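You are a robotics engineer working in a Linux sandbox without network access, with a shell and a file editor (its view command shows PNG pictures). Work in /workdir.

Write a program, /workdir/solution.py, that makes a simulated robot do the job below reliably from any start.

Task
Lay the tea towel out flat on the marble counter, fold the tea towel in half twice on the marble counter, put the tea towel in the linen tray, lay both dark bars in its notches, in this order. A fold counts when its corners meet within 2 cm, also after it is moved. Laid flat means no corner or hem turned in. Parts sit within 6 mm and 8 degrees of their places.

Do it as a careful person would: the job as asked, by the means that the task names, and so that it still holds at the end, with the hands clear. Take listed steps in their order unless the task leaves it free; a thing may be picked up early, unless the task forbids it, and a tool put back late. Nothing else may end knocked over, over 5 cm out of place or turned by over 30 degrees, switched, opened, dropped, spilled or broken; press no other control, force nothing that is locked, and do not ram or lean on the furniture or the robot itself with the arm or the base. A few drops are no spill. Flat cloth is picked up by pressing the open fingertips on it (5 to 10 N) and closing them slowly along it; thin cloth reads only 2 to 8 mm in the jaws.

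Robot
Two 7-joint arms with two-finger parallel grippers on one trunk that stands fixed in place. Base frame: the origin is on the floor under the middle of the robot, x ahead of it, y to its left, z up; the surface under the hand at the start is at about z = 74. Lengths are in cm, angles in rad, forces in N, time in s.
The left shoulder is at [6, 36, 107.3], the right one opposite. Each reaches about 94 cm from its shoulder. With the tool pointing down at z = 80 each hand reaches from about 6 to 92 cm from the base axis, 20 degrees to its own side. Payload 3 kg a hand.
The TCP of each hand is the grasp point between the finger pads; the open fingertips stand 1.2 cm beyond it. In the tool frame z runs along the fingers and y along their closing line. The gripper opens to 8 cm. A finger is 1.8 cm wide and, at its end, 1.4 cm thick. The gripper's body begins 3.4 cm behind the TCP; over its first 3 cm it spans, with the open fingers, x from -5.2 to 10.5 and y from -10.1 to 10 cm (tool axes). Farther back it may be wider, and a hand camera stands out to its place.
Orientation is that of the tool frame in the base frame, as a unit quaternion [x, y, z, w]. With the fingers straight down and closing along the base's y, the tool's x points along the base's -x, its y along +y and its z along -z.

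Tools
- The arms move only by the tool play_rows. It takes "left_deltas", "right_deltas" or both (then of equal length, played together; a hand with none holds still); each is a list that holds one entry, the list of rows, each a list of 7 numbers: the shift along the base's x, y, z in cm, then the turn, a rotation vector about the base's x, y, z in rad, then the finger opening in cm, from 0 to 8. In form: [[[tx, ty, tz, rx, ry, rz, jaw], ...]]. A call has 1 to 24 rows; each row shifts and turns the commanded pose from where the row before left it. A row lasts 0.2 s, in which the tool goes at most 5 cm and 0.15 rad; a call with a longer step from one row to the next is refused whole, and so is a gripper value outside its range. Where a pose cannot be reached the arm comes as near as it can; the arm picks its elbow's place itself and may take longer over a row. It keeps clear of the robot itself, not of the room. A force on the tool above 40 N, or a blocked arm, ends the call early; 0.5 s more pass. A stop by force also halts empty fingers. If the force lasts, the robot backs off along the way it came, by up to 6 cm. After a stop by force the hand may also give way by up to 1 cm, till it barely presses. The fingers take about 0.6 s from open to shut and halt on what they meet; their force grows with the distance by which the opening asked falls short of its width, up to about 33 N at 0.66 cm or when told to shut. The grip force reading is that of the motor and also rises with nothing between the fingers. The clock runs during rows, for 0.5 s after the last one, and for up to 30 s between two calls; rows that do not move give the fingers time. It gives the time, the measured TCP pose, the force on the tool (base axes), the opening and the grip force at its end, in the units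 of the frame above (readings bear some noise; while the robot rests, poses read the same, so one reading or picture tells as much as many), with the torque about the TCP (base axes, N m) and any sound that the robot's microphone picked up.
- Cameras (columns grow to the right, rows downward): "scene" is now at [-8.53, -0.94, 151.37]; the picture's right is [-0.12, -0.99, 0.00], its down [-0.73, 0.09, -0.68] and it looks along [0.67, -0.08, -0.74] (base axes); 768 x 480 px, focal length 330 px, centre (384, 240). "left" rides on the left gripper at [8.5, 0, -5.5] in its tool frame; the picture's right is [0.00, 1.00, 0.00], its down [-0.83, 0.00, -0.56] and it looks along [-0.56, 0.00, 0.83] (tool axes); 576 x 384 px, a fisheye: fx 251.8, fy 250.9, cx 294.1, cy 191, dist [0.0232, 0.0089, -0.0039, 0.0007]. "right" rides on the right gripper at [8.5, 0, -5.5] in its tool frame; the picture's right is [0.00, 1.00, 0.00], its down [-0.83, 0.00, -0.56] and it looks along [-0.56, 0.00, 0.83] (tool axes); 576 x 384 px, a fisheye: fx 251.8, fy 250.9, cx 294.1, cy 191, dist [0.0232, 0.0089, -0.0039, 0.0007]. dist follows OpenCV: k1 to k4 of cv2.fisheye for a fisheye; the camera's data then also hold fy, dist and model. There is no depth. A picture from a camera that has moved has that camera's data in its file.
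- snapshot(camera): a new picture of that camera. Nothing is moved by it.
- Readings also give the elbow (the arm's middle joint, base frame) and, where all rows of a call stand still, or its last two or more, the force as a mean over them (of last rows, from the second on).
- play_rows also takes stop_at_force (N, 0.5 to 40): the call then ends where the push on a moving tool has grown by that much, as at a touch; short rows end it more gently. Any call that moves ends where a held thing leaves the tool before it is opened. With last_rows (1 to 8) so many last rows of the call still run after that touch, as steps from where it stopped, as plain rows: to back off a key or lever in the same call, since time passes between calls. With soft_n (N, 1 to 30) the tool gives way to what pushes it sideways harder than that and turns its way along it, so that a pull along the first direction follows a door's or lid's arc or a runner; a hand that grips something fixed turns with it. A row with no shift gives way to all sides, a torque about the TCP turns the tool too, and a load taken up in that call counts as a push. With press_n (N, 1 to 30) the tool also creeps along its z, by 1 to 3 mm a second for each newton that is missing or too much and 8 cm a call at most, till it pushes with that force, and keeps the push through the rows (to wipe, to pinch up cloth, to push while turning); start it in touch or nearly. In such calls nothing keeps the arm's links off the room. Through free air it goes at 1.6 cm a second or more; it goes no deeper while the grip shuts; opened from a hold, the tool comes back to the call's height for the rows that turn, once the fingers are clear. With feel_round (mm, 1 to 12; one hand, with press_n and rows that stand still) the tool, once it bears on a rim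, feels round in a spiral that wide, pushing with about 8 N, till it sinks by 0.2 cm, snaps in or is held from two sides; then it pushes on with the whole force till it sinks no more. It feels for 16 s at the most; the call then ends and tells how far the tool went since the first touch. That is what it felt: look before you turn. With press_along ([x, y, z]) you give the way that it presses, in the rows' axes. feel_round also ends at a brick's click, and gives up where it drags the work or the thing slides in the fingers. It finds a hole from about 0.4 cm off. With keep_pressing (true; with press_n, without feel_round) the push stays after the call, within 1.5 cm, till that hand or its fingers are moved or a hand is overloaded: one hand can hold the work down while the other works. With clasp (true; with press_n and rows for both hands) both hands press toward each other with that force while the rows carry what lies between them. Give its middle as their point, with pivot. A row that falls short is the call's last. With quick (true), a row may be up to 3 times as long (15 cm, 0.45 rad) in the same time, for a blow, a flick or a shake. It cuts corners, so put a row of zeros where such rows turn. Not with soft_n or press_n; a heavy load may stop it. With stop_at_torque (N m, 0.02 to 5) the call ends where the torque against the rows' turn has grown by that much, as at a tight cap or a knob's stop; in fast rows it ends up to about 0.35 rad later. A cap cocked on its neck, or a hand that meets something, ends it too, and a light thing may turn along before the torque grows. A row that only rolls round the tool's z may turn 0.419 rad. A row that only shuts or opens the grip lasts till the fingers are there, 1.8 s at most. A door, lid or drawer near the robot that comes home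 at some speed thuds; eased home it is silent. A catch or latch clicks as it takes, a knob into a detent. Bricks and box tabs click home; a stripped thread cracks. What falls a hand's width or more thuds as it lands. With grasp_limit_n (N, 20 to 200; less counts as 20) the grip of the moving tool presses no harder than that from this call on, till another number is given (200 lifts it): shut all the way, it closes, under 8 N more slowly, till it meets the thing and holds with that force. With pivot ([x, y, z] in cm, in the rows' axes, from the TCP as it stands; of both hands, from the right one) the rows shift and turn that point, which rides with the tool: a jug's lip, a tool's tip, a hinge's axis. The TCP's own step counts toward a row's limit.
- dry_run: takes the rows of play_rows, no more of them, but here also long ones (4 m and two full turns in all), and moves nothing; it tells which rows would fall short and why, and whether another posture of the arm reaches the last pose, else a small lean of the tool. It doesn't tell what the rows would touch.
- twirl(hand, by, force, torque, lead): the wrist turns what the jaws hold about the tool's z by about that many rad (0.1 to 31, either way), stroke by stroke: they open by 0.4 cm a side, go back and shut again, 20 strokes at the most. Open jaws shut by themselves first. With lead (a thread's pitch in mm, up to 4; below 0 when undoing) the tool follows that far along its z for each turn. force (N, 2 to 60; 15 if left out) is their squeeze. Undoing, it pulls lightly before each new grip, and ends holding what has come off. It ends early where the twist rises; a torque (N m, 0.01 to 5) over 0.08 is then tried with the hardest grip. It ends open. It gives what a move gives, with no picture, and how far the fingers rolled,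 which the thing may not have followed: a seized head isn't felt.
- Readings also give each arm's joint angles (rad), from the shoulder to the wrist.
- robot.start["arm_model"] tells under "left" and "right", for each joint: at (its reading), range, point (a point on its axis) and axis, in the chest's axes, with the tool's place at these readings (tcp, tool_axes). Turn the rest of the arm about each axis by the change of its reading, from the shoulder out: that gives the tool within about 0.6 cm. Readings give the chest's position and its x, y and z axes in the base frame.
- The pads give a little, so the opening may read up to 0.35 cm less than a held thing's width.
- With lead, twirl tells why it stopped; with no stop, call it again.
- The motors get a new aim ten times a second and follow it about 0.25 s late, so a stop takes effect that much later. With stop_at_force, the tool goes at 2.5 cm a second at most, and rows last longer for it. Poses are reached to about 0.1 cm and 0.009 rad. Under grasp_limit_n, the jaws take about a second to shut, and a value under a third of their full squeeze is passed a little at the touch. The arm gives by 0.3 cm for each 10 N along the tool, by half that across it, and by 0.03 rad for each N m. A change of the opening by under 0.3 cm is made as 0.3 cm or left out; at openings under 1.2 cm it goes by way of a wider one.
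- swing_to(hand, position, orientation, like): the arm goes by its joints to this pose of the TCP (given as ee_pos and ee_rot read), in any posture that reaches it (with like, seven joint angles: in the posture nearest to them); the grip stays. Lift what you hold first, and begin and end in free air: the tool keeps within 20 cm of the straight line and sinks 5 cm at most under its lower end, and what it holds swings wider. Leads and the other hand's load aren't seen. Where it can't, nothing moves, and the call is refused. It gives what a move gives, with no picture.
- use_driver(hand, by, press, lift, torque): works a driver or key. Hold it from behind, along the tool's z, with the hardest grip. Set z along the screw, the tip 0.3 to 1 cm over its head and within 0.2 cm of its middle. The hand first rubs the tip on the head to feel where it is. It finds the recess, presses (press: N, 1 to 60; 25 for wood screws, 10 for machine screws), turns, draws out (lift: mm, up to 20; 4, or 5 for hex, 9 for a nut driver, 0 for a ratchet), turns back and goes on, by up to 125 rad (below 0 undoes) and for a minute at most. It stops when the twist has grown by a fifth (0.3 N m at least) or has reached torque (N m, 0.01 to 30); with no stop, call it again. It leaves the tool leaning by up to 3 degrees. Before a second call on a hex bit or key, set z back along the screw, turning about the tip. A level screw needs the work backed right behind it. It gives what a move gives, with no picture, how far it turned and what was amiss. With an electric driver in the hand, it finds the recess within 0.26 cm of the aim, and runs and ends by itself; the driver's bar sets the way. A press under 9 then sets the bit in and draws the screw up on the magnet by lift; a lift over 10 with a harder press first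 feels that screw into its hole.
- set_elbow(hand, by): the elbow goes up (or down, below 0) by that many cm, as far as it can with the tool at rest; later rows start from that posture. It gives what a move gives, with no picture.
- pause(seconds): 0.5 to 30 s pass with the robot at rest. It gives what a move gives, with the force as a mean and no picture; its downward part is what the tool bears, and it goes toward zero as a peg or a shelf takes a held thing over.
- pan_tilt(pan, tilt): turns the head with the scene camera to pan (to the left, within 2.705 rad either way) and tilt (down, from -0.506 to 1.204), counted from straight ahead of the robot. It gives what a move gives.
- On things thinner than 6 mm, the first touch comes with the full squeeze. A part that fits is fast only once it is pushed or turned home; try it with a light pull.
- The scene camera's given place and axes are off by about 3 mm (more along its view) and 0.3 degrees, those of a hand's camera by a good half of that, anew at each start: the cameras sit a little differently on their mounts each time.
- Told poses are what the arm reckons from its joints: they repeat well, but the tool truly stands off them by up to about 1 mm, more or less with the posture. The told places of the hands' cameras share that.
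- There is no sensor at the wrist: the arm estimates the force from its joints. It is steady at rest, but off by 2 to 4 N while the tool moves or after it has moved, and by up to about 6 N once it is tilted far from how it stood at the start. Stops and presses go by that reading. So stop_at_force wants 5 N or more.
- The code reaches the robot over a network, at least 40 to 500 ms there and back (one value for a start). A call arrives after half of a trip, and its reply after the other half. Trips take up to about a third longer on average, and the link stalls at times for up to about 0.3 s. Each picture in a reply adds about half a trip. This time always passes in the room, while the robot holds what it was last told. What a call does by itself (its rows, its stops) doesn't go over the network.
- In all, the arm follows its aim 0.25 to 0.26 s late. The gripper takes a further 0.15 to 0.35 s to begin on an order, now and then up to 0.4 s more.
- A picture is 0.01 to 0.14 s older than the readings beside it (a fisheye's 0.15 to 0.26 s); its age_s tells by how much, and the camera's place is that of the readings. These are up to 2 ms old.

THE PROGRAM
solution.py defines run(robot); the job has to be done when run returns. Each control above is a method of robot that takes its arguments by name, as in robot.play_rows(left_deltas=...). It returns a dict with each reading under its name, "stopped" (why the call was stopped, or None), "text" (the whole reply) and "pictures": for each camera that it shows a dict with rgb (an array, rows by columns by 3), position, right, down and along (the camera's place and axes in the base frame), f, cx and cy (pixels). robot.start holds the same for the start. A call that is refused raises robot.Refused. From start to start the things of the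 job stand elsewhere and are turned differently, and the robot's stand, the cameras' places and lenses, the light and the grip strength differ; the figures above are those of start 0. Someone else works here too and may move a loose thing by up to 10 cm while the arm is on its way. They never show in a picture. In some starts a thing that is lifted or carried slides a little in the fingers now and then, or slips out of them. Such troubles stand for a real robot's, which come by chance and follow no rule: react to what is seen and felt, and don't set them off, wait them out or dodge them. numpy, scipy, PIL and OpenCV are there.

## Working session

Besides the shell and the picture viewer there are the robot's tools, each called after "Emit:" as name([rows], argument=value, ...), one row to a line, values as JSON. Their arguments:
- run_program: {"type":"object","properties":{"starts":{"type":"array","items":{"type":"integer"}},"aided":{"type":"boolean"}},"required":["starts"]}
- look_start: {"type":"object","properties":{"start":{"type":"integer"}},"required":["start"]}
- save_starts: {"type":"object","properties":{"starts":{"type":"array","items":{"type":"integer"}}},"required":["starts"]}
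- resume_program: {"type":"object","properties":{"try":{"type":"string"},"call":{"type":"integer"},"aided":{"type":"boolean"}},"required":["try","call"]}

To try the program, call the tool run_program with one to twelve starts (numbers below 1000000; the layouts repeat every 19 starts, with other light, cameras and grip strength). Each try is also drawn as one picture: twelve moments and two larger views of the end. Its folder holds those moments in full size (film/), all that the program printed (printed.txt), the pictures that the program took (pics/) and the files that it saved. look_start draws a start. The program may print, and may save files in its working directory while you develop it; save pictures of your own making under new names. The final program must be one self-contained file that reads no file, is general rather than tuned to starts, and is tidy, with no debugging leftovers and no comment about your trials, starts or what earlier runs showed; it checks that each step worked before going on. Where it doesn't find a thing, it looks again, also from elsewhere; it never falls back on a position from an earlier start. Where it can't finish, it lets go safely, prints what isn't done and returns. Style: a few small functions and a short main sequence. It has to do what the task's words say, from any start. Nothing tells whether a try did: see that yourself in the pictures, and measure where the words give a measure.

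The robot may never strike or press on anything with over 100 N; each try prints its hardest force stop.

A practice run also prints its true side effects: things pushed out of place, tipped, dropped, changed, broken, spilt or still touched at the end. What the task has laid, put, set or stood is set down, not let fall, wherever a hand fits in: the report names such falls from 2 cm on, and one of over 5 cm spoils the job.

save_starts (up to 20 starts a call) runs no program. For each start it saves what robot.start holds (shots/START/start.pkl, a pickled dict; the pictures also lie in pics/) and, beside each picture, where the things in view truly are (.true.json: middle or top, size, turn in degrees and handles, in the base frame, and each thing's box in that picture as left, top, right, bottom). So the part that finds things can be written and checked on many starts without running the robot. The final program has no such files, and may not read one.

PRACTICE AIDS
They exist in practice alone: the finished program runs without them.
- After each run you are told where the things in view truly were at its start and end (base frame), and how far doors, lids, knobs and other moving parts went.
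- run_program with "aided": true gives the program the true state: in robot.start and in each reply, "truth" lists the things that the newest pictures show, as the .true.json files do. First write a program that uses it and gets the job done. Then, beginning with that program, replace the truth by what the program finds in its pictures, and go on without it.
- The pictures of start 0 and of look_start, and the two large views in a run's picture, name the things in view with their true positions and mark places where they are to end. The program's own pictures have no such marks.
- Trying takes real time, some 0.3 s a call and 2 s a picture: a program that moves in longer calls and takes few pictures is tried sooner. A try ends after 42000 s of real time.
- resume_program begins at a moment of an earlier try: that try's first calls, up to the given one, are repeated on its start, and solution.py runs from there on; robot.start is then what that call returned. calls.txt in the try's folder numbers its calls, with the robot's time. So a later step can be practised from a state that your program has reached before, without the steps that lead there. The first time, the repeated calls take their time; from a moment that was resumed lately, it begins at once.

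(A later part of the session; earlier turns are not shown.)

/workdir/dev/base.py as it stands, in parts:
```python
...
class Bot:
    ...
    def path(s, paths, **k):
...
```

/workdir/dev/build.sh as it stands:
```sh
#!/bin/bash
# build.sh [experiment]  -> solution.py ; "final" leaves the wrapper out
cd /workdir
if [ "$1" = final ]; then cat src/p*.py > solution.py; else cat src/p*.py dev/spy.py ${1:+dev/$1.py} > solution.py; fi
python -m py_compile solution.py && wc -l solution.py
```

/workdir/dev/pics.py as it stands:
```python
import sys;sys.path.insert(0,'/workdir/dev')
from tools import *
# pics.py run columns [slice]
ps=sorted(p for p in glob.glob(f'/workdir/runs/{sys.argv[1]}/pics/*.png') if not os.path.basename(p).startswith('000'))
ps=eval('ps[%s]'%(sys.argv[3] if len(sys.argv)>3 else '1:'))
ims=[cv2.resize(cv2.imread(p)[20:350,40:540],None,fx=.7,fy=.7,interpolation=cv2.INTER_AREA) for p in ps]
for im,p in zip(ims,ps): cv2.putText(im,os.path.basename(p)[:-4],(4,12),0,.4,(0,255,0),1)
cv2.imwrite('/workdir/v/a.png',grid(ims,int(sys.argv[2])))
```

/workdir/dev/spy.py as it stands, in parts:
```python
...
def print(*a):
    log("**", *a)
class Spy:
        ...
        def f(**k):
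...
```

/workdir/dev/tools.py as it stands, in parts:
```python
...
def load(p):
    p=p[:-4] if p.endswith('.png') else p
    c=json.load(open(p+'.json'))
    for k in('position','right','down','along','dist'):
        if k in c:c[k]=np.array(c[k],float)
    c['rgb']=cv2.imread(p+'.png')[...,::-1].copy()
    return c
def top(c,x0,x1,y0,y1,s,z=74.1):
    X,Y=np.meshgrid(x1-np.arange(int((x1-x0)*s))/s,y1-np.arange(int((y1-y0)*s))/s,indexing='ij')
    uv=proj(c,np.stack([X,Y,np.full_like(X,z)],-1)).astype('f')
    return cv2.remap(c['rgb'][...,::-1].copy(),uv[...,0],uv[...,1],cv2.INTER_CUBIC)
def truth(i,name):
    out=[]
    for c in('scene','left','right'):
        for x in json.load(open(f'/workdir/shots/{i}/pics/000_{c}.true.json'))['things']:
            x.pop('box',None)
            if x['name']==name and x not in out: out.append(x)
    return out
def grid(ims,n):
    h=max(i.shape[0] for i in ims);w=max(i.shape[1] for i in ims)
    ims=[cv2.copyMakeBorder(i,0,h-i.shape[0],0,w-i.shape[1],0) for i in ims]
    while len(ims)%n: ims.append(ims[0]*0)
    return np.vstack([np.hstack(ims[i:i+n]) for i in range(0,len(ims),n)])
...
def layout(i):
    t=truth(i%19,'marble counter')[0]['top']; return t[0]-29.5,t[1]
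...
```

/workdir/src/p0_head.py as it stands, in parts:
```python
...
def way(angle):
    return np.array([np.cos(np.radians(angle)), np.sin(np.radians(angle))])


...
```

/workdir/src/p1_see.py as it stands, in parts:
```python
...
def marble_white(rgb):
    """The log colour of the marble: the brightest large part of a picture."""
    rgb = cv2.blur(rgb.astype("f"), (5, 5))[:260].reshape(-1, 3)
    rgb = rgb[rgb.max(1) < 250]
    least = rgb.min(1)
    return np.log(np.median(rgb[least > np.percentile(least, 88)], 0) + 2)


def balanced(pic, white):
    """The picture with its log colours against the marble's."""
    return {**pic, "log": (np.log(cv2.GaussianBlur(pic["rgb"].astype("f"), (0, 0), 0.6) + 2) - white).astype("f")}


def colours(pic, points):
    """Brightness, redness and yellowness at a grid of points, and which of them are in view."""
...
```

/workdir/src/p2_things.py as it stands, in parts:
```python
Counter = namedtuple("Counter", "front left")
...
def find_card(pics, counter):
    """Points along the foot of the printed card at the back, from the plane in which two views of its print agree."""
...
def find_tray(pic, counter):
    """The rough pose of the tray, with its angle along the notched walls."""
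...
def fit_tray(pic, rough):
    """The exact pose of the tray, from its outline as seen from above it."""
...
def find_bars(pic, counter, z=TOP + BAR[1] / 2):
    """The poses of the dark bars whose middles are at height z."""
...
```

```bash
cd /workdir; python dev/story.py 016 20; python dev/story.py 015 20;  python dev/story.py 014 20; python dev/pics.py 016_start10 4 '2:14'
```

```text
s0 [186] {[45. 42. 82. 12.] (7} 13:Lc0(3,0.64) ~ 23:Rc1(4,0.2) LAY !26: the force on the tool changed b {the hands hold a sho} 37:Lc3(0,0.0) {the pinch caught no } 47:Lc3(1,0.22) ~ 56tip:Rc2(2,0.27) △ ~ 72tip:Rc2(2,0.33) △ 84:Rc2(3,0.0) {the pinch caught no } {wel is not laid flat") <run_path>.Trouble: the towel is not laid flat }
s1 [72] {[35.2 51.8 71.9 14.8} !13: the force on the tool passed it ~ 24:Rc2(7,0.18) LAY {the left hand did no} {ent") <run_path>.Trouble: the left hand did not get where it was sent }
s2 [109] {[40.2 46.5 79.8 12. } 13:Lc0(3,0.25) ~ 23:Rc2(5,0.8) △ !24: the held thing left the tool; t {stopped in row 2 (ri} 36:Lc0(10,0.17)Rc2(5,0.65) LAY49=0.26 54:Lc0(8,0.0) {the pinch caught no } {wel is not laid flat") <run_path>.Trouble: the towel is not laid flat }
s3 [84] {[40.2 41.2 80.6 12. } 13:Lc0(3,0.0) {the pinch caught no } 23:Lc0(3,0.2) ~ 33:Rc1(3,0.0) {the pinch caught no } 44:Lc1(3,0.0) {the pinch caught no } {wel is not laid flat") <run_path>.Trouble: the towel is not laid flat }
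s5 [184] {[45.2 42.2 85.9 12. } 13:Lc0(3,0.73) ~ 23:Rc2(7,0.0) {the pinch caught no } 35:Lc0(9,0.73)Rc2(8,0.0) {the pinch caught no } 45:Lc0(8,0.22) ~ 54tip:Rc2(3,0.25) △ ~ 71:Rc2(3,0.31) LAY {wel is not laid flat") <run_path>.Trouble: the towel is not laid flat }
s7 [87] {[30.5 37.  72.4 11. } 13:Lc0(4,0.24) ~ 23:Rc2(5,0.22) △ 35:Rc1(4,0.11) LAY {the left hand did no} {ent") <run_path>.Trouble: the left hand did not get where it was sent }
s9 [52] {[35.  52.  65.7 15. } 13:Lc0(3,0.0) {the pinch caught no } 23:Lc0(3,0.0) {the pinch caught no } 33:Lc0(3,0.0) {the pinch caught no } {wel is not laid flat") <run_path>.Trouble: the towel is not laid flat }
s10 [162] {[45.2 51.2 84.5 14.2} 13:Lc0(3,0.0) {the pinch caught no } 23:Lc0(3,0.24) ~ 32tip:Rc2(5,0.24) △ 44:Rc1(3,0.62) LAY57=0.97 {FLAT} 63:Lc0(3,0.24)Rc1(3,0.22) {far {'left': ([67.84} 83:Lc0(8,0.86) !84: the held thing left the tool; t {>.Trouble: stopped in row 4 (left hand): the held thing left the tool }
s13 [0] {[50.2 51.  89.9 14. } 13:Lc0(3,0.22) ~ 22tip:Rc2(5,0.3) △ ~ 38tip:Rc2(5,0.67) △ ~ 54tip:Rc2(5,0.55) △ {the second corner do} 71:Lc3(3,0.3) ~ 80tip:Rc1(7,0.26) △ 92:Rc2(3,0.22) LAY105=0.98 {FLAT} !111: the force on the tool passed it {far hem does not show") <run_path>.Trouble: the far hem does not show }
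s15 [145] {[50.2 56.8 88.3 19.8} 13:Lc0(3,0.24) ~ 22tip:Rc2(4,0.65) △ !25: the force on the tool passed it {stopped in row 24 (r} 36:Lc3(3,0.19) ~ 45tip:Rc1(5,0.71) △ !48: the force on the tool passed it {stopped in row 23 (r} 59:Lc0(2,0.78) ~ !60: the held thing left the tool; t {stopped in row 4 (le} {wel is not laid flat") <run_path>.Trouble: the towel is not laid flat }
s0 [158] {RES A fit 0.069 z 75} {RES B fit 0.144 z 75} {RES C fit 0.148 z 75} {RES D fit 0.162 z 75} {RES E fit 0.129 z 75} {RES F fit 0.224 z 75} {RES A fit 0.155 z 75} {RES B fit 0.181 z 75} {RES C fit 0.177 z 75}
s1 [183] {RES B fit 0.089 z 75} {RES C fit 0.104 z 75} !34: the held thing left the tool; t {RES D fit 0.152 z 75} {RES E fit 0.075 z 75} {RES F fit 0.223 z 75} {RES A fit 0.249 z 75} {RES B fit 0.260 z 75} {RES C fit 0.243 z 75} {RES D fit 0.229 z 75}
s3 [148] {RES D fit 0.078 z 75} {RES E fit 0.141 z 75} {RES F fit 0.183 z 75} {RES A fit 0.192 z 75} {RES B fit 0.185 z 75} {RES C fit 0.170 z 75} {RES D fit 0.138 z 75} {RES E fit 0.197 z 75} {RES F fit 0.171 z 75}
s5 [152] {RES F fit 0.068 z 75} {RES A fit 0.143 z 75} {RES B fit 0.148 z 75} {RES C fit 0.143 z 75} {RES D fit 0.142 z 75} {RES E fit 0.173 z 75} {RES F fit 0.199 z 75} {RES A fit 0.218 z 75} {RES B fit 0.189 z 75}
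s7 [162] {RES B fit 0.064 z 75} {RES C fit 0.168 z 75} {RES D fit 0.148 z 75} {RES E fit 0.236 z 75} {RES F fit 0.238 z 75} {RES A fit 0.262 z 75} {RES B fit 0.309 z 75} {RES C fit 0.389 z 75} {RES D fit 0.177 z 75}
s8 [166] {RES C fit 0.066 z 75} {RES D fit 0.147 z 75} {RES E fit 0.200 z 75} {RES F fit 0.197 z 75} {RES A fit 0.171 z 75} {RES B fit 0.225 z 75} {RES C fit 0.258 z 75} {RES D fit 0.272 z 75} !92: the held thing left the tool; t {the fingers") <run_path>.Trouble: the load slipped out of the fingers }
s10 [0] {~~~~~~~~~~~~~~~~~~~~~~~~~~~~~~^^^ IndexError: list index out of range }
s15 [191] {RES D fit 0.071 z 75} {RES E fit 0.075 z 75} {RES F fit 0.140 z 75} {RES A fit 0.206 z 75} {RES B fit 0.205 z 75} {RES C fit 0.202 z 75} {RES D fit 0.222 z 75} {RES E fit 0.210 z 75} {RES F fit 0.180 z 75}
s0 [210] {Site(front=45.0, lef} !11: the held thing left the tool; t {the load slipped out} !34: the force on the tool changed b {the second corner do} !90: the held thing left the tool; t {the load slipped out}
s1 [165] {Site(front=34.75, le} !11: the held thing left the tool; t {the load slipped out} {no corner shows} !71: the force on the tool passed it {the pinch caught no }
s2 [466] {Site(front=40.25, le} {the second corner do} {the second corner do} {the second corner do} {the second corner do}
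s3 [256] {Site(front=40.0, lef} !90: the held thing left the tool; t {the load slipped out} {the pinch caught no }
s4 [0] {Site(front=40.0, lef} {FLAT}
s7 [216] {Site(front=30.0, lef} {the corner is no lon} !40: the force on the tool passed it {the pinch caught no } !50: the force on the tool passed it !79: the held thing left the tool; t {the load slipped out} {no corner shows}
s8 [129] {Site(front=39.75, le} {the pinch caught no } !46: the force on the tool passed it {the pinch caught no } {the pinch caught no }
s9 [265] {Site(front=35.0, lef} {the pinch caught no } {no corner shows} {the second corner do} {no corner shows}
s11 [155] {Site(front=39.75, le} !41: the held thing left the tool; t {the load slipped out} !51: the force on the tool passed it {stopped in row 4 (le} !63: the held thing left the tool; t {the load slipped out}
s13 [291] {Site(front=50.25, le} !89: the held thing left the tool; t {the load slipped out} {the pinch caught no } {the pinch caught no }
s14 [121] {Site(front=45.0, lef} {the corner is no lon} {the corner is no lon} {the corner is no lon}
s15 [153] {Site(front=50.25, le} !11: the force on the tool passed it {stopped in row 4 (le} {the pinch caught no } {the pinch caught no } 51:Lc1(2,0.54) !71: the force on the tool passed it {stopped in row 4 (ri}
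```

View /workdir/v/a.png

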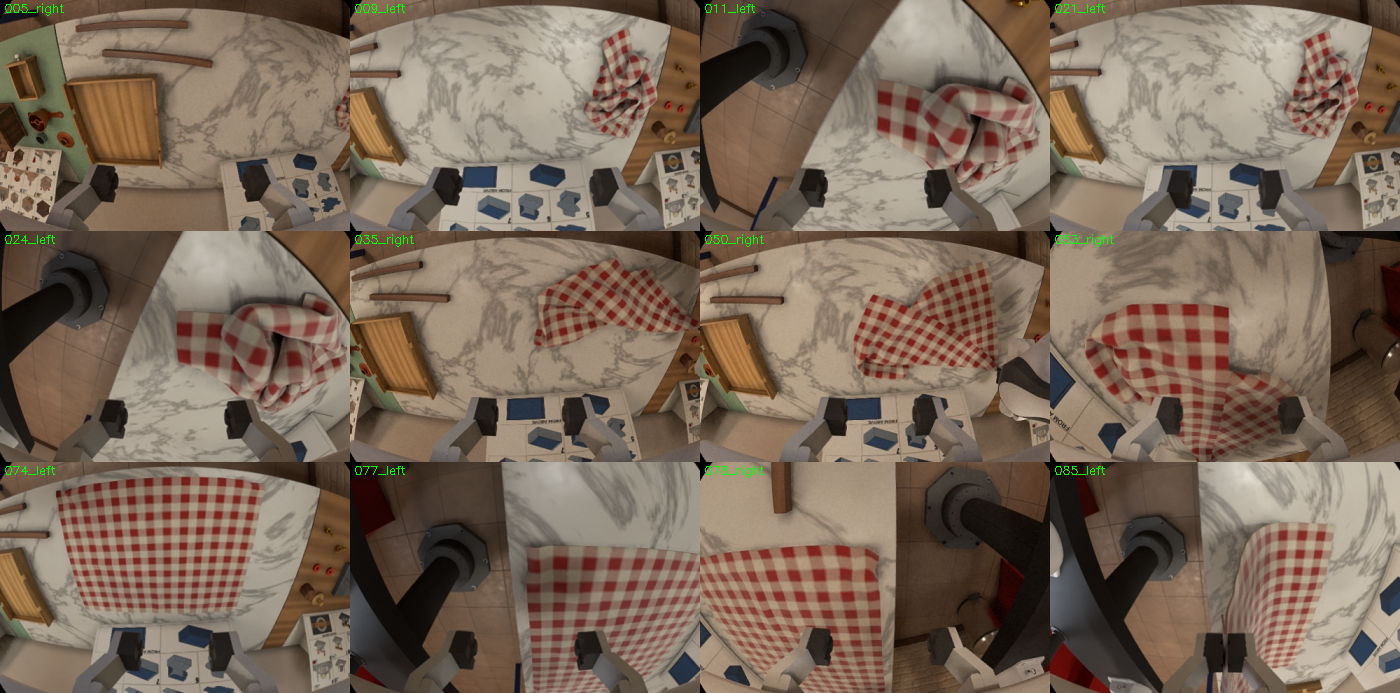

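View /workdir/start0/pics/000_scene.png

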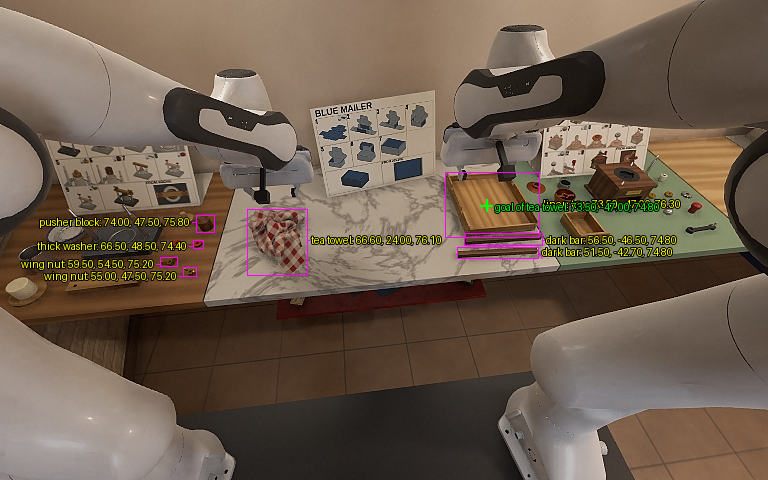

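```bash
cd /workdir; cat > dev/t_tray.py <<'E'
import sys;sys.path.insert(0,'/workdir/dev')
from tools import *
exec(''.join(open(f).read() for f in sorted(glob.glob('/workdir/src/p[012]*.py'))))
ims=[]
for p in sorted(glob.glob('/workdir/runs/01[46]_start*/pics/005_right.png')):
    s=int(p.split('start')[1].split('/')[0]); F,cy=layout(s); c=load(p); pic=balanced(c,marble_white(c['rgb'])); C=Counter(F,cy+50.5)
    t=truth(s%19,'linen tray')[0]; r=find_tray(pic,C); f=r and fit_tray(pic,r)
    bars=sorted({tuple(b['centre']):b for b in truth(s%19,'dark bar')}.values(),key=lambda b:b['centre'][0])
    out=''
    for b in bars:
        u=way(b['yaw']); pts=np.array([[[*(np.array(b['centre'][:2])+k*u),75.6] for k in np.linspace(-10,10,21)]])
        out+=' '+str(np.round([np.median(x) for x in colours(pic,pts)[:3]],2))
    print(s,np.round(c['position'],1),t['centre'][:2],t.get('yaw'),r and np.round(np.r_[r.at-t['centre'][:2],r.angle],1),f and np.round(np.r_[f.at-t['centre'][:2],f.angle],2),out,len(find_bars(pic,C)))
    ims.append(top(c,F-5,F+50,cy-58,cy+5,5,76))
cv2.imwrite('/workdir/v/a.png',grid(ims[:15],5))
print(t,bars)
E
python dev/t_tray.py
```

```text
Traceback (most recent call last):
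  File "/workdir/dev/t_tray.py", line 13, in <module>
    print(s,np.round(c['position'],1),t['centre'][:2],t.get('yaw'),r and np.round(np.r_[r.at-t['centre'][:2],r.angle],1),f and np.round(np.r_[f.at-t['centre'][:2],f.angle],2),out,len(find_bars(pic,C)))
                                      ~^^^^^^^^^^
KeyError: 'centre'
```

View /workdir/v/a.png

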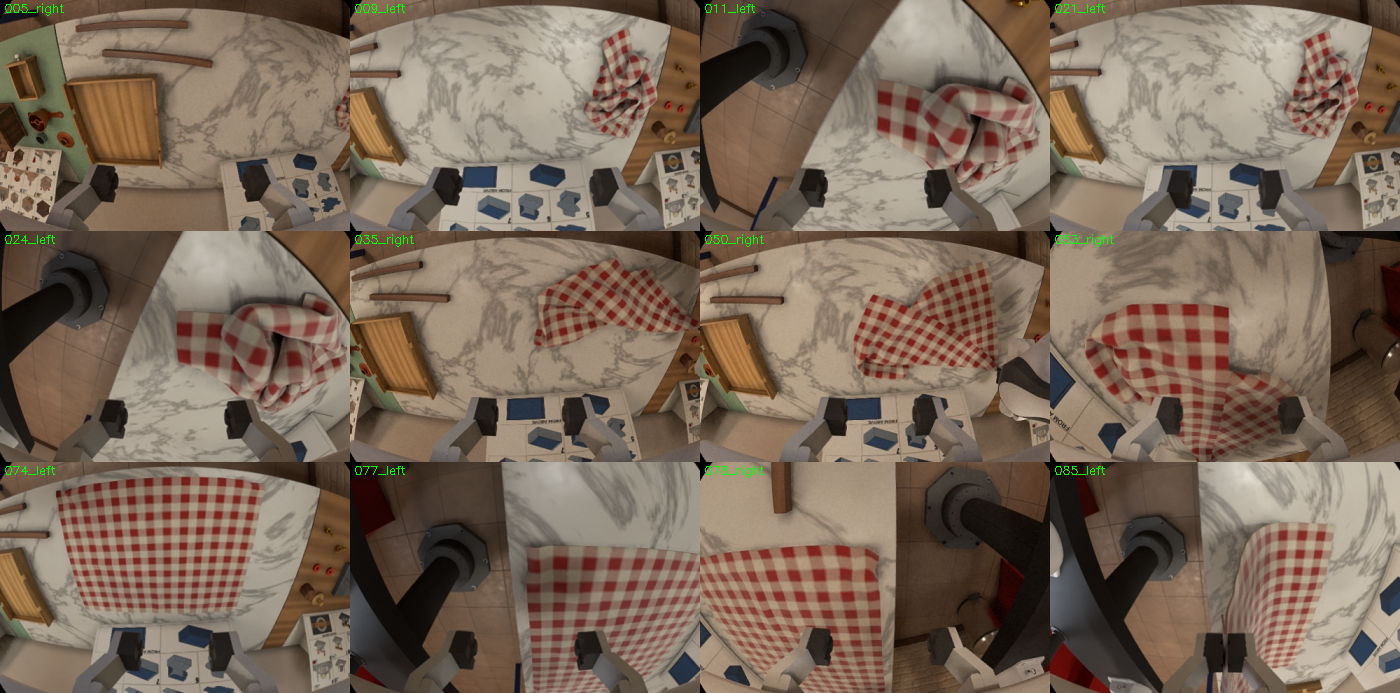

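```bash
cd /workdir; python -c "
import sys;sys.path.insert(0,'dev')
from tools import *
for s in (0,5,10): print(truth(s,'linen tray'),truth(s,'dark bar'))
print(truth(10,'tea towel'))"; sed -i "s/t\['centre'\]/t['middle']/g; s/b\['centre'\]/b['middle']/g" dev/t_tray.py; grep -h -m3 "" runs/040_start10/printed.txt | head; ls runs/040_start10
```

```text
[{'name': 'linen tray', 'top': [73.5, -47.0, 74.8], 'size': [21.6, 26.8], 'yaw': -90.0}, {'name': 'linen tray', 'centre': [73.5, -47.0, 76.3], 'size': [22.8, 28.0, 4.6], 'yaw': -90.0, 'tilt': 0, 'foot_top_z': [74.0, 78.6]}] [{'name': 'dark bar', 'centre': [51.5, -42.7, 74.8], 'size': [24.4, 1.6, 1.6], 'yaw': -93.0, 'tilt': 0, 'foot_top_z': [74.0, 75.6]}, {'name': 'dark bar', 'centre': [56.5, -46.5, 74.8], 'size': [24.4, 1.6, 1.6], 'yaw': -92.0, 'tilt': 0, 'foot_top_z': [74.0, 75.6]}]
[{'name': 'linen tray', 'top': [73.5, -47.0, 74.8], 'size': [21.6, 26.8], 'yaw': -90.0}, {'name': 'linen tray', 'centre': [73.5, -47.0, 76.3], 'size': [22.8, 28.0, 4.6], 'yaw': -90.0, 'tilt': 0, 'foot_top_z': [74.0, 78.6]}] [{'name': 'dark bar', 'centre': [50.3, -46.6, 74.8], 'size': [24.4, 1.6, 1.6], 'yaw': -90.0, 'tilt': 0, 'foot_top_z': [74.0, 75.6]}, {'name': 'dark bar', 'centre': [55.4, -50.1, 74.8], 'size': [24.4, 1.6, 1.6], 'yaw': 94.0, 'tilt': 0, 'foot_top_z': [74.0, 75.6]}]
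[{'name': 'linen tray', 'top': [73.5, -37.0, 74.8], 'size': [21.6, 26.8], 'yaw': -90.0}, {'name': 'linen tray', 'centre': [73.5, -37.0, 76.3], 'size': [22.8, 28.0, 4.6], 'yaw': -90.0, 'tilt': 0, 'foot_top_z': [74.0, 78.6]}] [{'name': 'dark bar', 'centre': [47.9, -31.1, 74.8], 'size': [24.4, 1.6, 1.6], 'yaw': -93.0, 'tilt': 0, 'foot_top_z': [74.0, 75.6]}, {'name': 'dark bar', 'centre': [55.3, -25.4, 74.8], 'size': [24.4, 1.6, 1.6], 'yaw': 82.0, 'tilt': 0, 'foot_top_z': [74.0, 75.6]}]
[{'name': 'tea towel', 'centre': [63.5, 40.9, 75.9], 'corners': [[51.3, 34.2, 74.9], [69.8, 32.5, 74.3], [78.0, 46.7, 75.4], [60.4, 49.6, 74.6]], 'top_z': 80.9, 'own_corners': [[47.8, 39.8, 74.1], [59.5, 34.5, 74.1], [73.6, 47.8, 74.1], [64.0, 48.0, 74.3]], 'lies_open': 0.23}]
slid [[-0.3, -0.6, -2.9], [-0.2, -1.1, -2.0], [0.0, 0.0, 0.0], [0.5, -0.2, -2.6]] [42.2  5.6 74.9] 76.7
clamped [[-1.2, -0.7, 0.1], [-1.0, -0.8, 0.2], [0.0, 0.0, 0.0], [-0.2, -0.1, -0.5]] [42.6  5.5 76.1] 76.7
0.53 [[-0.2, -0.3, 2.6], [-0.0, -0.4, 2.4], [0.2, 0.4, 1.5], [-0.3, 0.3, 1.6]]
calls.txt
film
film.png
log.txt
pics
printed.txt
solution.py
```

```bash
cd /workdir; sed -i "s/\['middle'\]/['centre']/g; s/t=truth(s%19,'linen tray')\[0\]/t=truth(s%19,'linen tray')[1]/" dev/t_tray.py; python dev/t_tray.py
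```

```text
0 [ 46.5 -30.2 112.4] [73.5, -47.0] -90.0 [ 0.  -0.7  0. ] [-0.74  0.17 -0.38]  [-0.66  0.18  0.08] [-0.67  0.23  0.11] 0
1 [ 36.9 -20.4 112.5] [63.5, -37.0] -90.0 [ 0.2 -0.8  0. ] [-0.62  0.01 -0.52]  [-0.61  0.19  0.09] [-0.66  0.22  0.1 ] 0
11 [ 41.  -35.1 112.5] [68.5, -52.0] -90.0 [ 0.1 -0.7  0. ] [-0.8   0.19 -0.22]  [-0.68  0.2   0.09] [-0.55  0.22  0.1 ] 0
13 [ 51.1 -21.  112.5] [78.5, -37.0] -90.0 [-0.4 -0.5  0. ] [-0.7   0.2  -0.27]  [-0.62  0.16  0.06] [-0.61  0.24  0.13] 0
14 [ 45.6 -15.4 112.4] [73.5, -32.0] -90.0 [-1.  -0.3 -1.1] [-1.2   0.38 -0.26]  [-0.62  0.16  0.07] [-0.6   0.22  0.12] 0
15 [ 50.5 -15.2 112.5] [78.5, -32.0] -90.0 [-0.3 -0.5  0. ] [-0.78  0.25 -0.35]  [-0.67  0.17  0.06] [-0.68  0.23  0.13] 0
2 [ 40.6 -25.5 112.5] [68.5, -42.0] -90.0 [-0.6 -0.5  0. ] [-1.11  0.22 -0.34]  [-0.65  0.17  0.07] [-0.59  0.23  0.11] 0
3 [ 41.5 -30.8 112.5] [68.5, -47.0] -90.0 [-0.2 -0.7  0. ] [-0.61 -0.03 -0.32]  [-0.63  0.2   0.08] [-0.59  0.22  0.09] 0
4 [ 40.7 -25.  112.5] [68.5, -42.0] -90.0 [-0.2 -0.7  0. ] [-0.93  0.18 -0.29]  [-0.65  0.19  0.08] [-0.61  0.23  0.11] 0
7 [ 31.2 -35.1 112.5] [58.5, -52.0] -90.0 [-0.  -0.7  0. ] [-0.6   0.1  -0.64]  [-0.53  0.18  0.07] [-0.54  0.19  0.07] 0
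8 [ 41.4 -24.7 112.4] [68.5, -42.0] -90.0 [-0.4 -0.5  0. ] [-0.89  0.28 -0.46]  [-0.64  0.18  0.09] [-0.57  0.21  0.1 ] 0
9 [ 36.6 -20.2 112.5] [63.5, -37.0] -90.0 [-0.3 -0.7  0. ] [-0.83  0.08 -0.15]  [-0.69  0.17  0.07] [-0.72  0.28  0.19] 0
0 [ 46.4 -30.2 112.5] [73.5, -47.0] -90.0 [ 0.  -0.7  0. ] [-0.75  0.17 -0.39]  [-0.66  0.18  0.08] [-0.67  0.23  0.11] 0
1 [ 36.8 -20.4 112.5] [63.5, -37.0] -90.0 [ 0.2 -0.8  0. ] [-0.62  0.01 -0.46]  [-0.61  0.19  0.09] [-0.65  0.22  0.1 ] 0
10 [ 46.3 -20.8 112.4] [73.5, -37.0] -90.0 [ 0.1 -0.5  0. ] [-0.47  0.33 -0.19]  [-0.66  0.19  0.1 ] [-0.64  0.22  0.11] 0
13 [ 51.2 -21.  112.5] [78.5, -37.0] -90.0 [-0.4 -0.5  0. ] [-0.73  0.2  -0.4 ]  [-0.62  0.16  0.06] [-0.61  0.25  0.13] 0
15 [ 50.5 -15.2 112.5] [78.5, -32.0] -90.0 [-0.3 -0.5  0. ] [-0.77  0.26 -0.35]  [-0.67  0.17  0.06] [-0.68  0.23  0.13] 0
2 [ 40.6 -25.6 112.5] [68.5, -42.0] -90.0 [-0.4 -0.7  0. ] [-1.07  0.18 -0.29]  [-0.63  0.17  0.07] [-0.59  0.24  0.12] 0
3 [ 41.5 -30.9 112.5] [68.5, -47.0] -90.0 [-0.2 -0.7  0. ] [-0.66 -0.01 -0.35]  [-0.64  0.19  0.08] [-0.58  0.22  0.09] 0
5 [ 46.4 -29.8 112.5] [73.5, -47.0] -90.0 [ 0.5 -0.9 -0.7] [-0.35 -0.14 -0.47]  [-0.66  0.19  0.08] [-0.7   0.27  0.15] 0
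7 [ 31.2 -35.1 112.5] [58.5, -52.0] -90.0 [-0.2 -0.7  0. ] [-0.62  0.12 -0.54]  [-0.53  0.18  0.07] [-0.54  0.19  0.07] 0
9 [ 36.5 -20.2 112.5] [63.5, -37.0] -90.0 [-0.3 -0.7  0. ] [-0.81  0.08 -0.2 ]  [-0.69  0.17  0.08] [-0.72  0.28  0.19] 0
{'name': 'linen tray', 'centre': [63.5, -37.0, 76.3], 'size': [22.8, 28.0, 4.6], 'yaw': -90.0, 'tilt': 0, 'foot_top_z': [74.0, 78.6]} [{'name': 'dark bar', 'centre': [39.1, -29.6, 74.8], 'size': [24.4, 1.6, 1.6], 'yaw': -92.0, 'tilt': 0, 'foot_top_z': [74.0, 75.6]}, {'name': 'dark bar', 'centre': [45.3, -44.2, 74.8], 'size': [24.4, 1.6, 1.6], 'yaw': -96.0, 'tilt': 0, 'foot_top_z': [74.0, 75.6]}]
```

View /workdir/v/a.png

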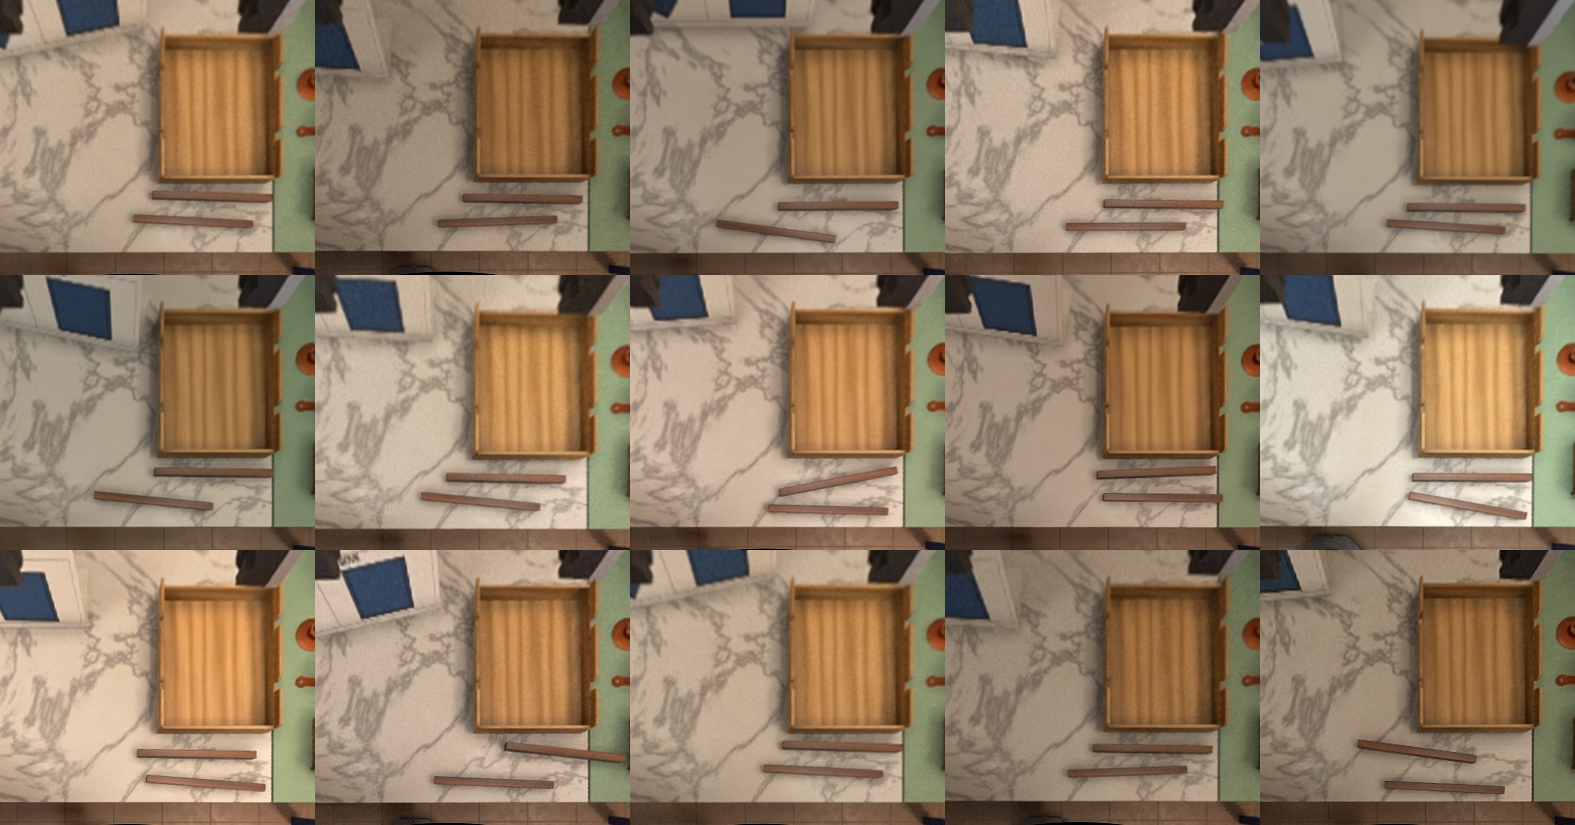

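```bash
cd /workdir; cat > dev/t_card.py <<'E'
import sys;sys.path.insert(0,'/workdir/dev')
from tools import *
exec(''.join(open(f).read() for f in sorted(glob.glob('/workdir/src/p[012]*.py'))))
done=set(); ims=[]
for p in sorted(glob.glob('/workdir/runs/01[46]_start*/pics/005_right.png')):
    s=int(p.split('start')[1].split('/')[0]); F,cy=layout(s)
    if s in done: continue
    done.add(s); cs=[load(p.replace('005_right','004_left')),load(p)]; pics=[balanced(c,marble_white(c['rgb'])) for c in cs]; C=Counter(F,cy+50.5)
    card=find_card(pics,C); print(s,round(F,1),round(cy),len(card) and np.round(card[[0,-1]]-(F,cy),1).tolist())
    if s in (1,9,7,15):
        im=top(cs[0],F-5,F+60,cy-40,cy+60,5,74)
        for x,y in card[::4]: cv2.circle(im,(int((cy+60-y)*5),int((F+60-x)*5)),2,(0,0,255),-1)
        cv2.line(im,(0,125),(500,125),(0,255,0),1); ims.append(im)
cv2.imwrite('/workdir/v/a.png',grid(ims,2))
E
python dev/t_card.py
```

```text
0 45.5 -9 [[46.6, -23.2], [34.8, 13.4]]
1 35.4 1 [[36.6, -7.9], [39.0, 34.1]]
11 40.4 -14 [[47.4, -30.3], [46.4, -10.7]]
13 50.4 1 [[39.1, -14.8], [43.4, 27.0]]
14 45.4 6 [[40.2, -9.2], [36.6, 31.9]]
15 50.4 6 [[35.8, -21.4], [43.0, 16.4]]
2 40.4 -4 [[39.2, -17.0], [40.3, 21.5]]
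3 40.5 -9 [[41.2, -14.9], [38.7, 24.3]]
4 40.5 -4 [[38.6, -17.4], [45.1, 21.3]]
7 30.5 -14 [[39.4, -15.4], [45.4, 26.9]]
8 40.4 -4 [[35.9, -10.7], [36.8, 31.3]]
9 35.4 1 [[40.2, -19.1], [30.0, 22.4]]
10 45.4 1 [[44.6, -7.1], [38.8, 33.8]]
5 45.5 -9 [[55.5, -4.2], [40.2, 30.4]]
```

View /workdir/v/a.png

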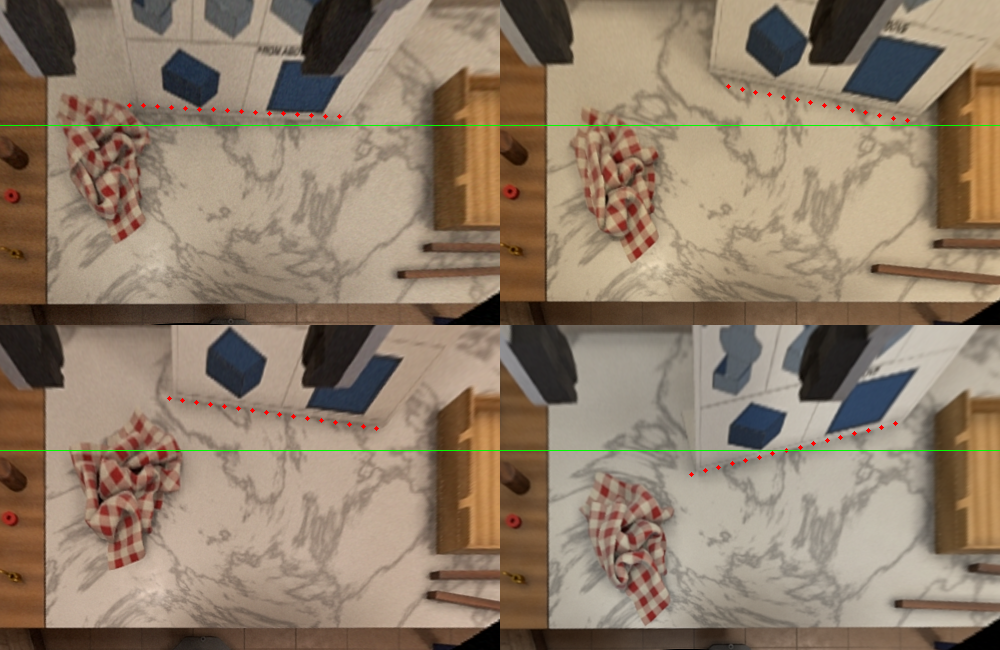

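```bash
cd /workdir; cat dev/x12.py dev/dry.py dev/var.sh; ls runs | grep -n 03; grep -l "dry" runs/*/calls.txt; cat $(grep -l "dry_run" runs/*/calls.txt | tail -1 | sed 's/calls.txt/printed.txt/') | cut -c1-420 | head -30
```

```text
CLEAR, SPAN, TRIES, INSET, HEM_DEPTH = 0.10, 41.0, 3, 1.7, 2.7
def dry(robot, arms, **paths):
    rows = {h: [] for h in paths}
    for h, path in paths.items():
        start, turn = arms.here(h), arms.turn(h)
        for end in path:
            rows[h] += list(arms.leg(h, start, turn, end, 3)); start, turn = end, orientation(h, end)
    try: r = robot.r.dry_run(**{h + "_deltas": [np.array(r).tolist()] for h, r in rows.items()})
    except robot.Refused as e: return "refused " + str(e)[:80]
    return r["text"]
def trial(robot):
    arms = Arms(robot); arms.move(left=[pose((45, 48), 104, 0)], right=[pose((50, -20), 100, 0)])
    first = 0
    for F in (30.5, 35.4, 40.5, 50.4):
        for yaw in (90, -90):
            for lean in (50, 70):
                for y in (-20, -8, 4, 16):
                    t = dry(robot, arms, right=[pose((F + 5, y), 92, yaw), pose((F - 5, y), 78, yaw, lean), pose((F - 1.5, y), 74, yaw, lean), pose((F + 5, y), 86, yaw, 25), pose((F + 12, y), 95, yaw)])
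                    log("DRY", F, yaw, lean, y, t.replace("\n", " "))
import sys,re,glob
for l in open(sorted(glob.glob('runs/*'))[-1]+'/log.txt'):
    if l.startswith('DRY'):
        a,_,b=re.split(r' (right|left|all|every|Every|All|both|refused)',l[4:].strip(),1) if re.search(r' (right|left|all|every|Every|All|both|refused)',l) else (l[4:].strip(),'','')
        m=re.search(r'row ([\d, ]+) \(row \d+: (.{0,32}).*short by ([\d.]+) cm and ([\d.]+)',b)
        print(a,'|',*(m.groups() if m else ['ok' if 'short' not in b else b[:80]]))
#!/bin/bash
# var.sh experiment 'python dict'
cd /workdir; dev/build.sh $1 >/dev/null; echo "V = $2" >> solution.py
2:003_start0
3:003_start1
4:003_start7
5:003_start8
71:030_start10
72:031_start10
73:032_start10
74:033_start10
75:034_start10
76:035_start10
77:036_start10
78:037_start10
79:038_start10
80:039_start10
runs/037_start10/calls.txt
```

```bash
cd /workdir; grep DRY runs/037_start10/log.txt | grep " 90 " | grep -v -- "-90" | cut -c1-330 | head -34; python - <<'E'
import pickle
s=pickle.load(open('/workdir/shots/0/start.pkl','rb')); print(s.keys()); import pprint; pprint.pprint(s['arm_model']['right'],width=200)
E
```

```text
DRY 30.5 90 50 -20 right hand would fall short: row 6, 7, 8, 9 (row 6: the arm would meet the robot's body; short by 1.1 cm and 0.052 rad; another posture of the arm reaches the last pose)
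DRY 30.5 90 50 -8 right hand would fall short: row 6, 7, 8, 9 (row 6: the arm would meet the robot's body; short by 1.1 cm and 0.052 rad; another posture of the arm reaches the last pose)
DRY 30.5 90 50 4 right hand would fall short: row 6, 7, 8, 9 (row 6: the arm would meet the robot's body; short by 1.1 cm and 0.052 rad; another posture of the arm reaches the last pose)
DRY 30.5 90 50 16 right hand would fall short: row 6, 7, 8, 9 (row 6: the arm would meet the robot's body; short by 1.1 cm and 0.052 rad; another posture of the arm reaches the last pose)
DRY 30.5 90 70 -20 right hand would fall short: row 6, 7, 8, 9, 10 (row 6: the arm would meet the robot's body; short by 2.5 cm and 0.175 rad; another posture of the arm reaches the last pose)
DRY 30.5 90 70 -8 right hand would fall short: row 6, 7, 8, 9, 10 (row 6: the arm would meet the robot's body; short by 2.5 cm and 0.175 rad; another posture of the arm reaches the last pose)
DRY 30.5 90 70 4 right hand would fall short: row 6, 7, 8, 9, 10 (row 6: the arm would meet the robot's body; short by 2.5 cm and 0.175 rad; another posture of the arm reaches the last pose)
DRY 30.5 90 70 16 right hand would fall short: row 6, 7, 8, 9, 10 (row 6: the arm would meet the robot's body; short by 2.5 cm and 0.175 rad; another posture of the arm reaches the last pose)
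DRY 35.4 90 50 -20 every row is in reach
DRY 35.4 90 50 -8 every row is in reach
DRY 35.4 90 50 4 every row is in reach
DRY 35.4 90 50 16 every row is in reach
DRY 35.4 90 70 -20 right hand would fall short: row 6 (row 6: the arm would meet the robot's body; short by 1.0 cm and 0.07 rad; another posture of the arm reaches the last pose)
DRY 35.4 90 70 -8 right hand would fall short: row 6 (row 6: the arm would meet the robot's body; short by 1.0 cm and 0.07 rad; another posture of the arm reaches the last pose)
DRY 35.4 90 70 4 right hand would fall short: row 6 (row 6: the arm would meet the robot's body; short by 1.0 cm and 0.07 rad; another posture of the arm reaches the last pose)
DRY 35.4 90 70 16 right hand would fall short: row 6 (row 6: the arm would meet the robot's body; short by 1.0 cm and 0.07 rad; another posture of the arm reaches the last pose)
DRY 40.5 90 50 -20 every row is in reach
DRY 40.5 90 50 -8 every row is in reach
DRY 40.5 90 50 4 every row is in reach
DRY 40.5 90 50 16 every row is in reach
DRY 40.5 90 70 -20 every row is in reach
DRY 40.5 90 70 -8 every row is in reach
DRY 40.5 90 70 4 every row is in reach
DRY 40.5 90 70 16 every row is in reach
DRY 50.4 90 50 -20 every row is in reach
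DRY 50.4 90 50 -8 every row is in reach
DRY 50.4 90 50 4 every row is in reach
DRY 50.4 90 50 16 every row is in reach
DRY 50.4 90 70 -20 every row is in reach
DRY 50.4 90 70 -8 every row is in reach
DRY 50.4 90 70 4 every row is in reach
DRY 50.4 90 70 16 every row is in reach
dict_keys(['stopped', 'text', 't', 'left_ee_pos', 'left_ee_rot', 'left_force', 'left_moment', 'left_opening', 'left_grip_force', 'left_joint angles', 'left_elbow', 'right_ee_pos', 'right_ee_rot', 'right_force', 'right_moment', 'right_opening', 'right_grip_force', 'right_joint angles', 'right_elbow', 'chest position', 'chest axes', 'head pan, tilt', 'pictures', 'arm_model'])
{'at': [0.04206, -0.33214, 0.08308, 2.43334, 0.03124, 1.03742, 0.10577],
 'axis': [[0.0, 0.0, 1.0], [-0.0421, 0.9991, 0.0], [-0.3258, -0.0137, 0.9453], [-0.1203, 0.9924, -0.027], [0.8574, 0.0901, -0.5066], [-0.1046, 0.9945, -0.0002], [0.0022, 0.0001, -1.0]],
 'point': [[6.0, -36.0, 0.0], [6.0, -36.0, 0.0], [-4.3, -36.43, 29.87], [3.44, -35.42, 32.55], [40.49, -31.27, 20.21], [40.49, -31.27, 20.21], [49.27, -30.35, 9.53]],
 'range': [[-2.86234, 2.86234], [-1.72788, 1.72788], [-2.86234, 2.86234], [0.10472, 3.03687], [-2.86234, 2.86234], [-0.57596, 3.12414], [-3.64774, 2.07694]],
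 'slides': [False, False, False, False, False, False, False],
 'tcp': [49.29, -30.34, -0.47],
 'tool_axes': [[-1.0, 0.0009, -0.0022], [0.0009, 1.0, 0.0001], [0.0022, 0.0001, -1.0]]}
```

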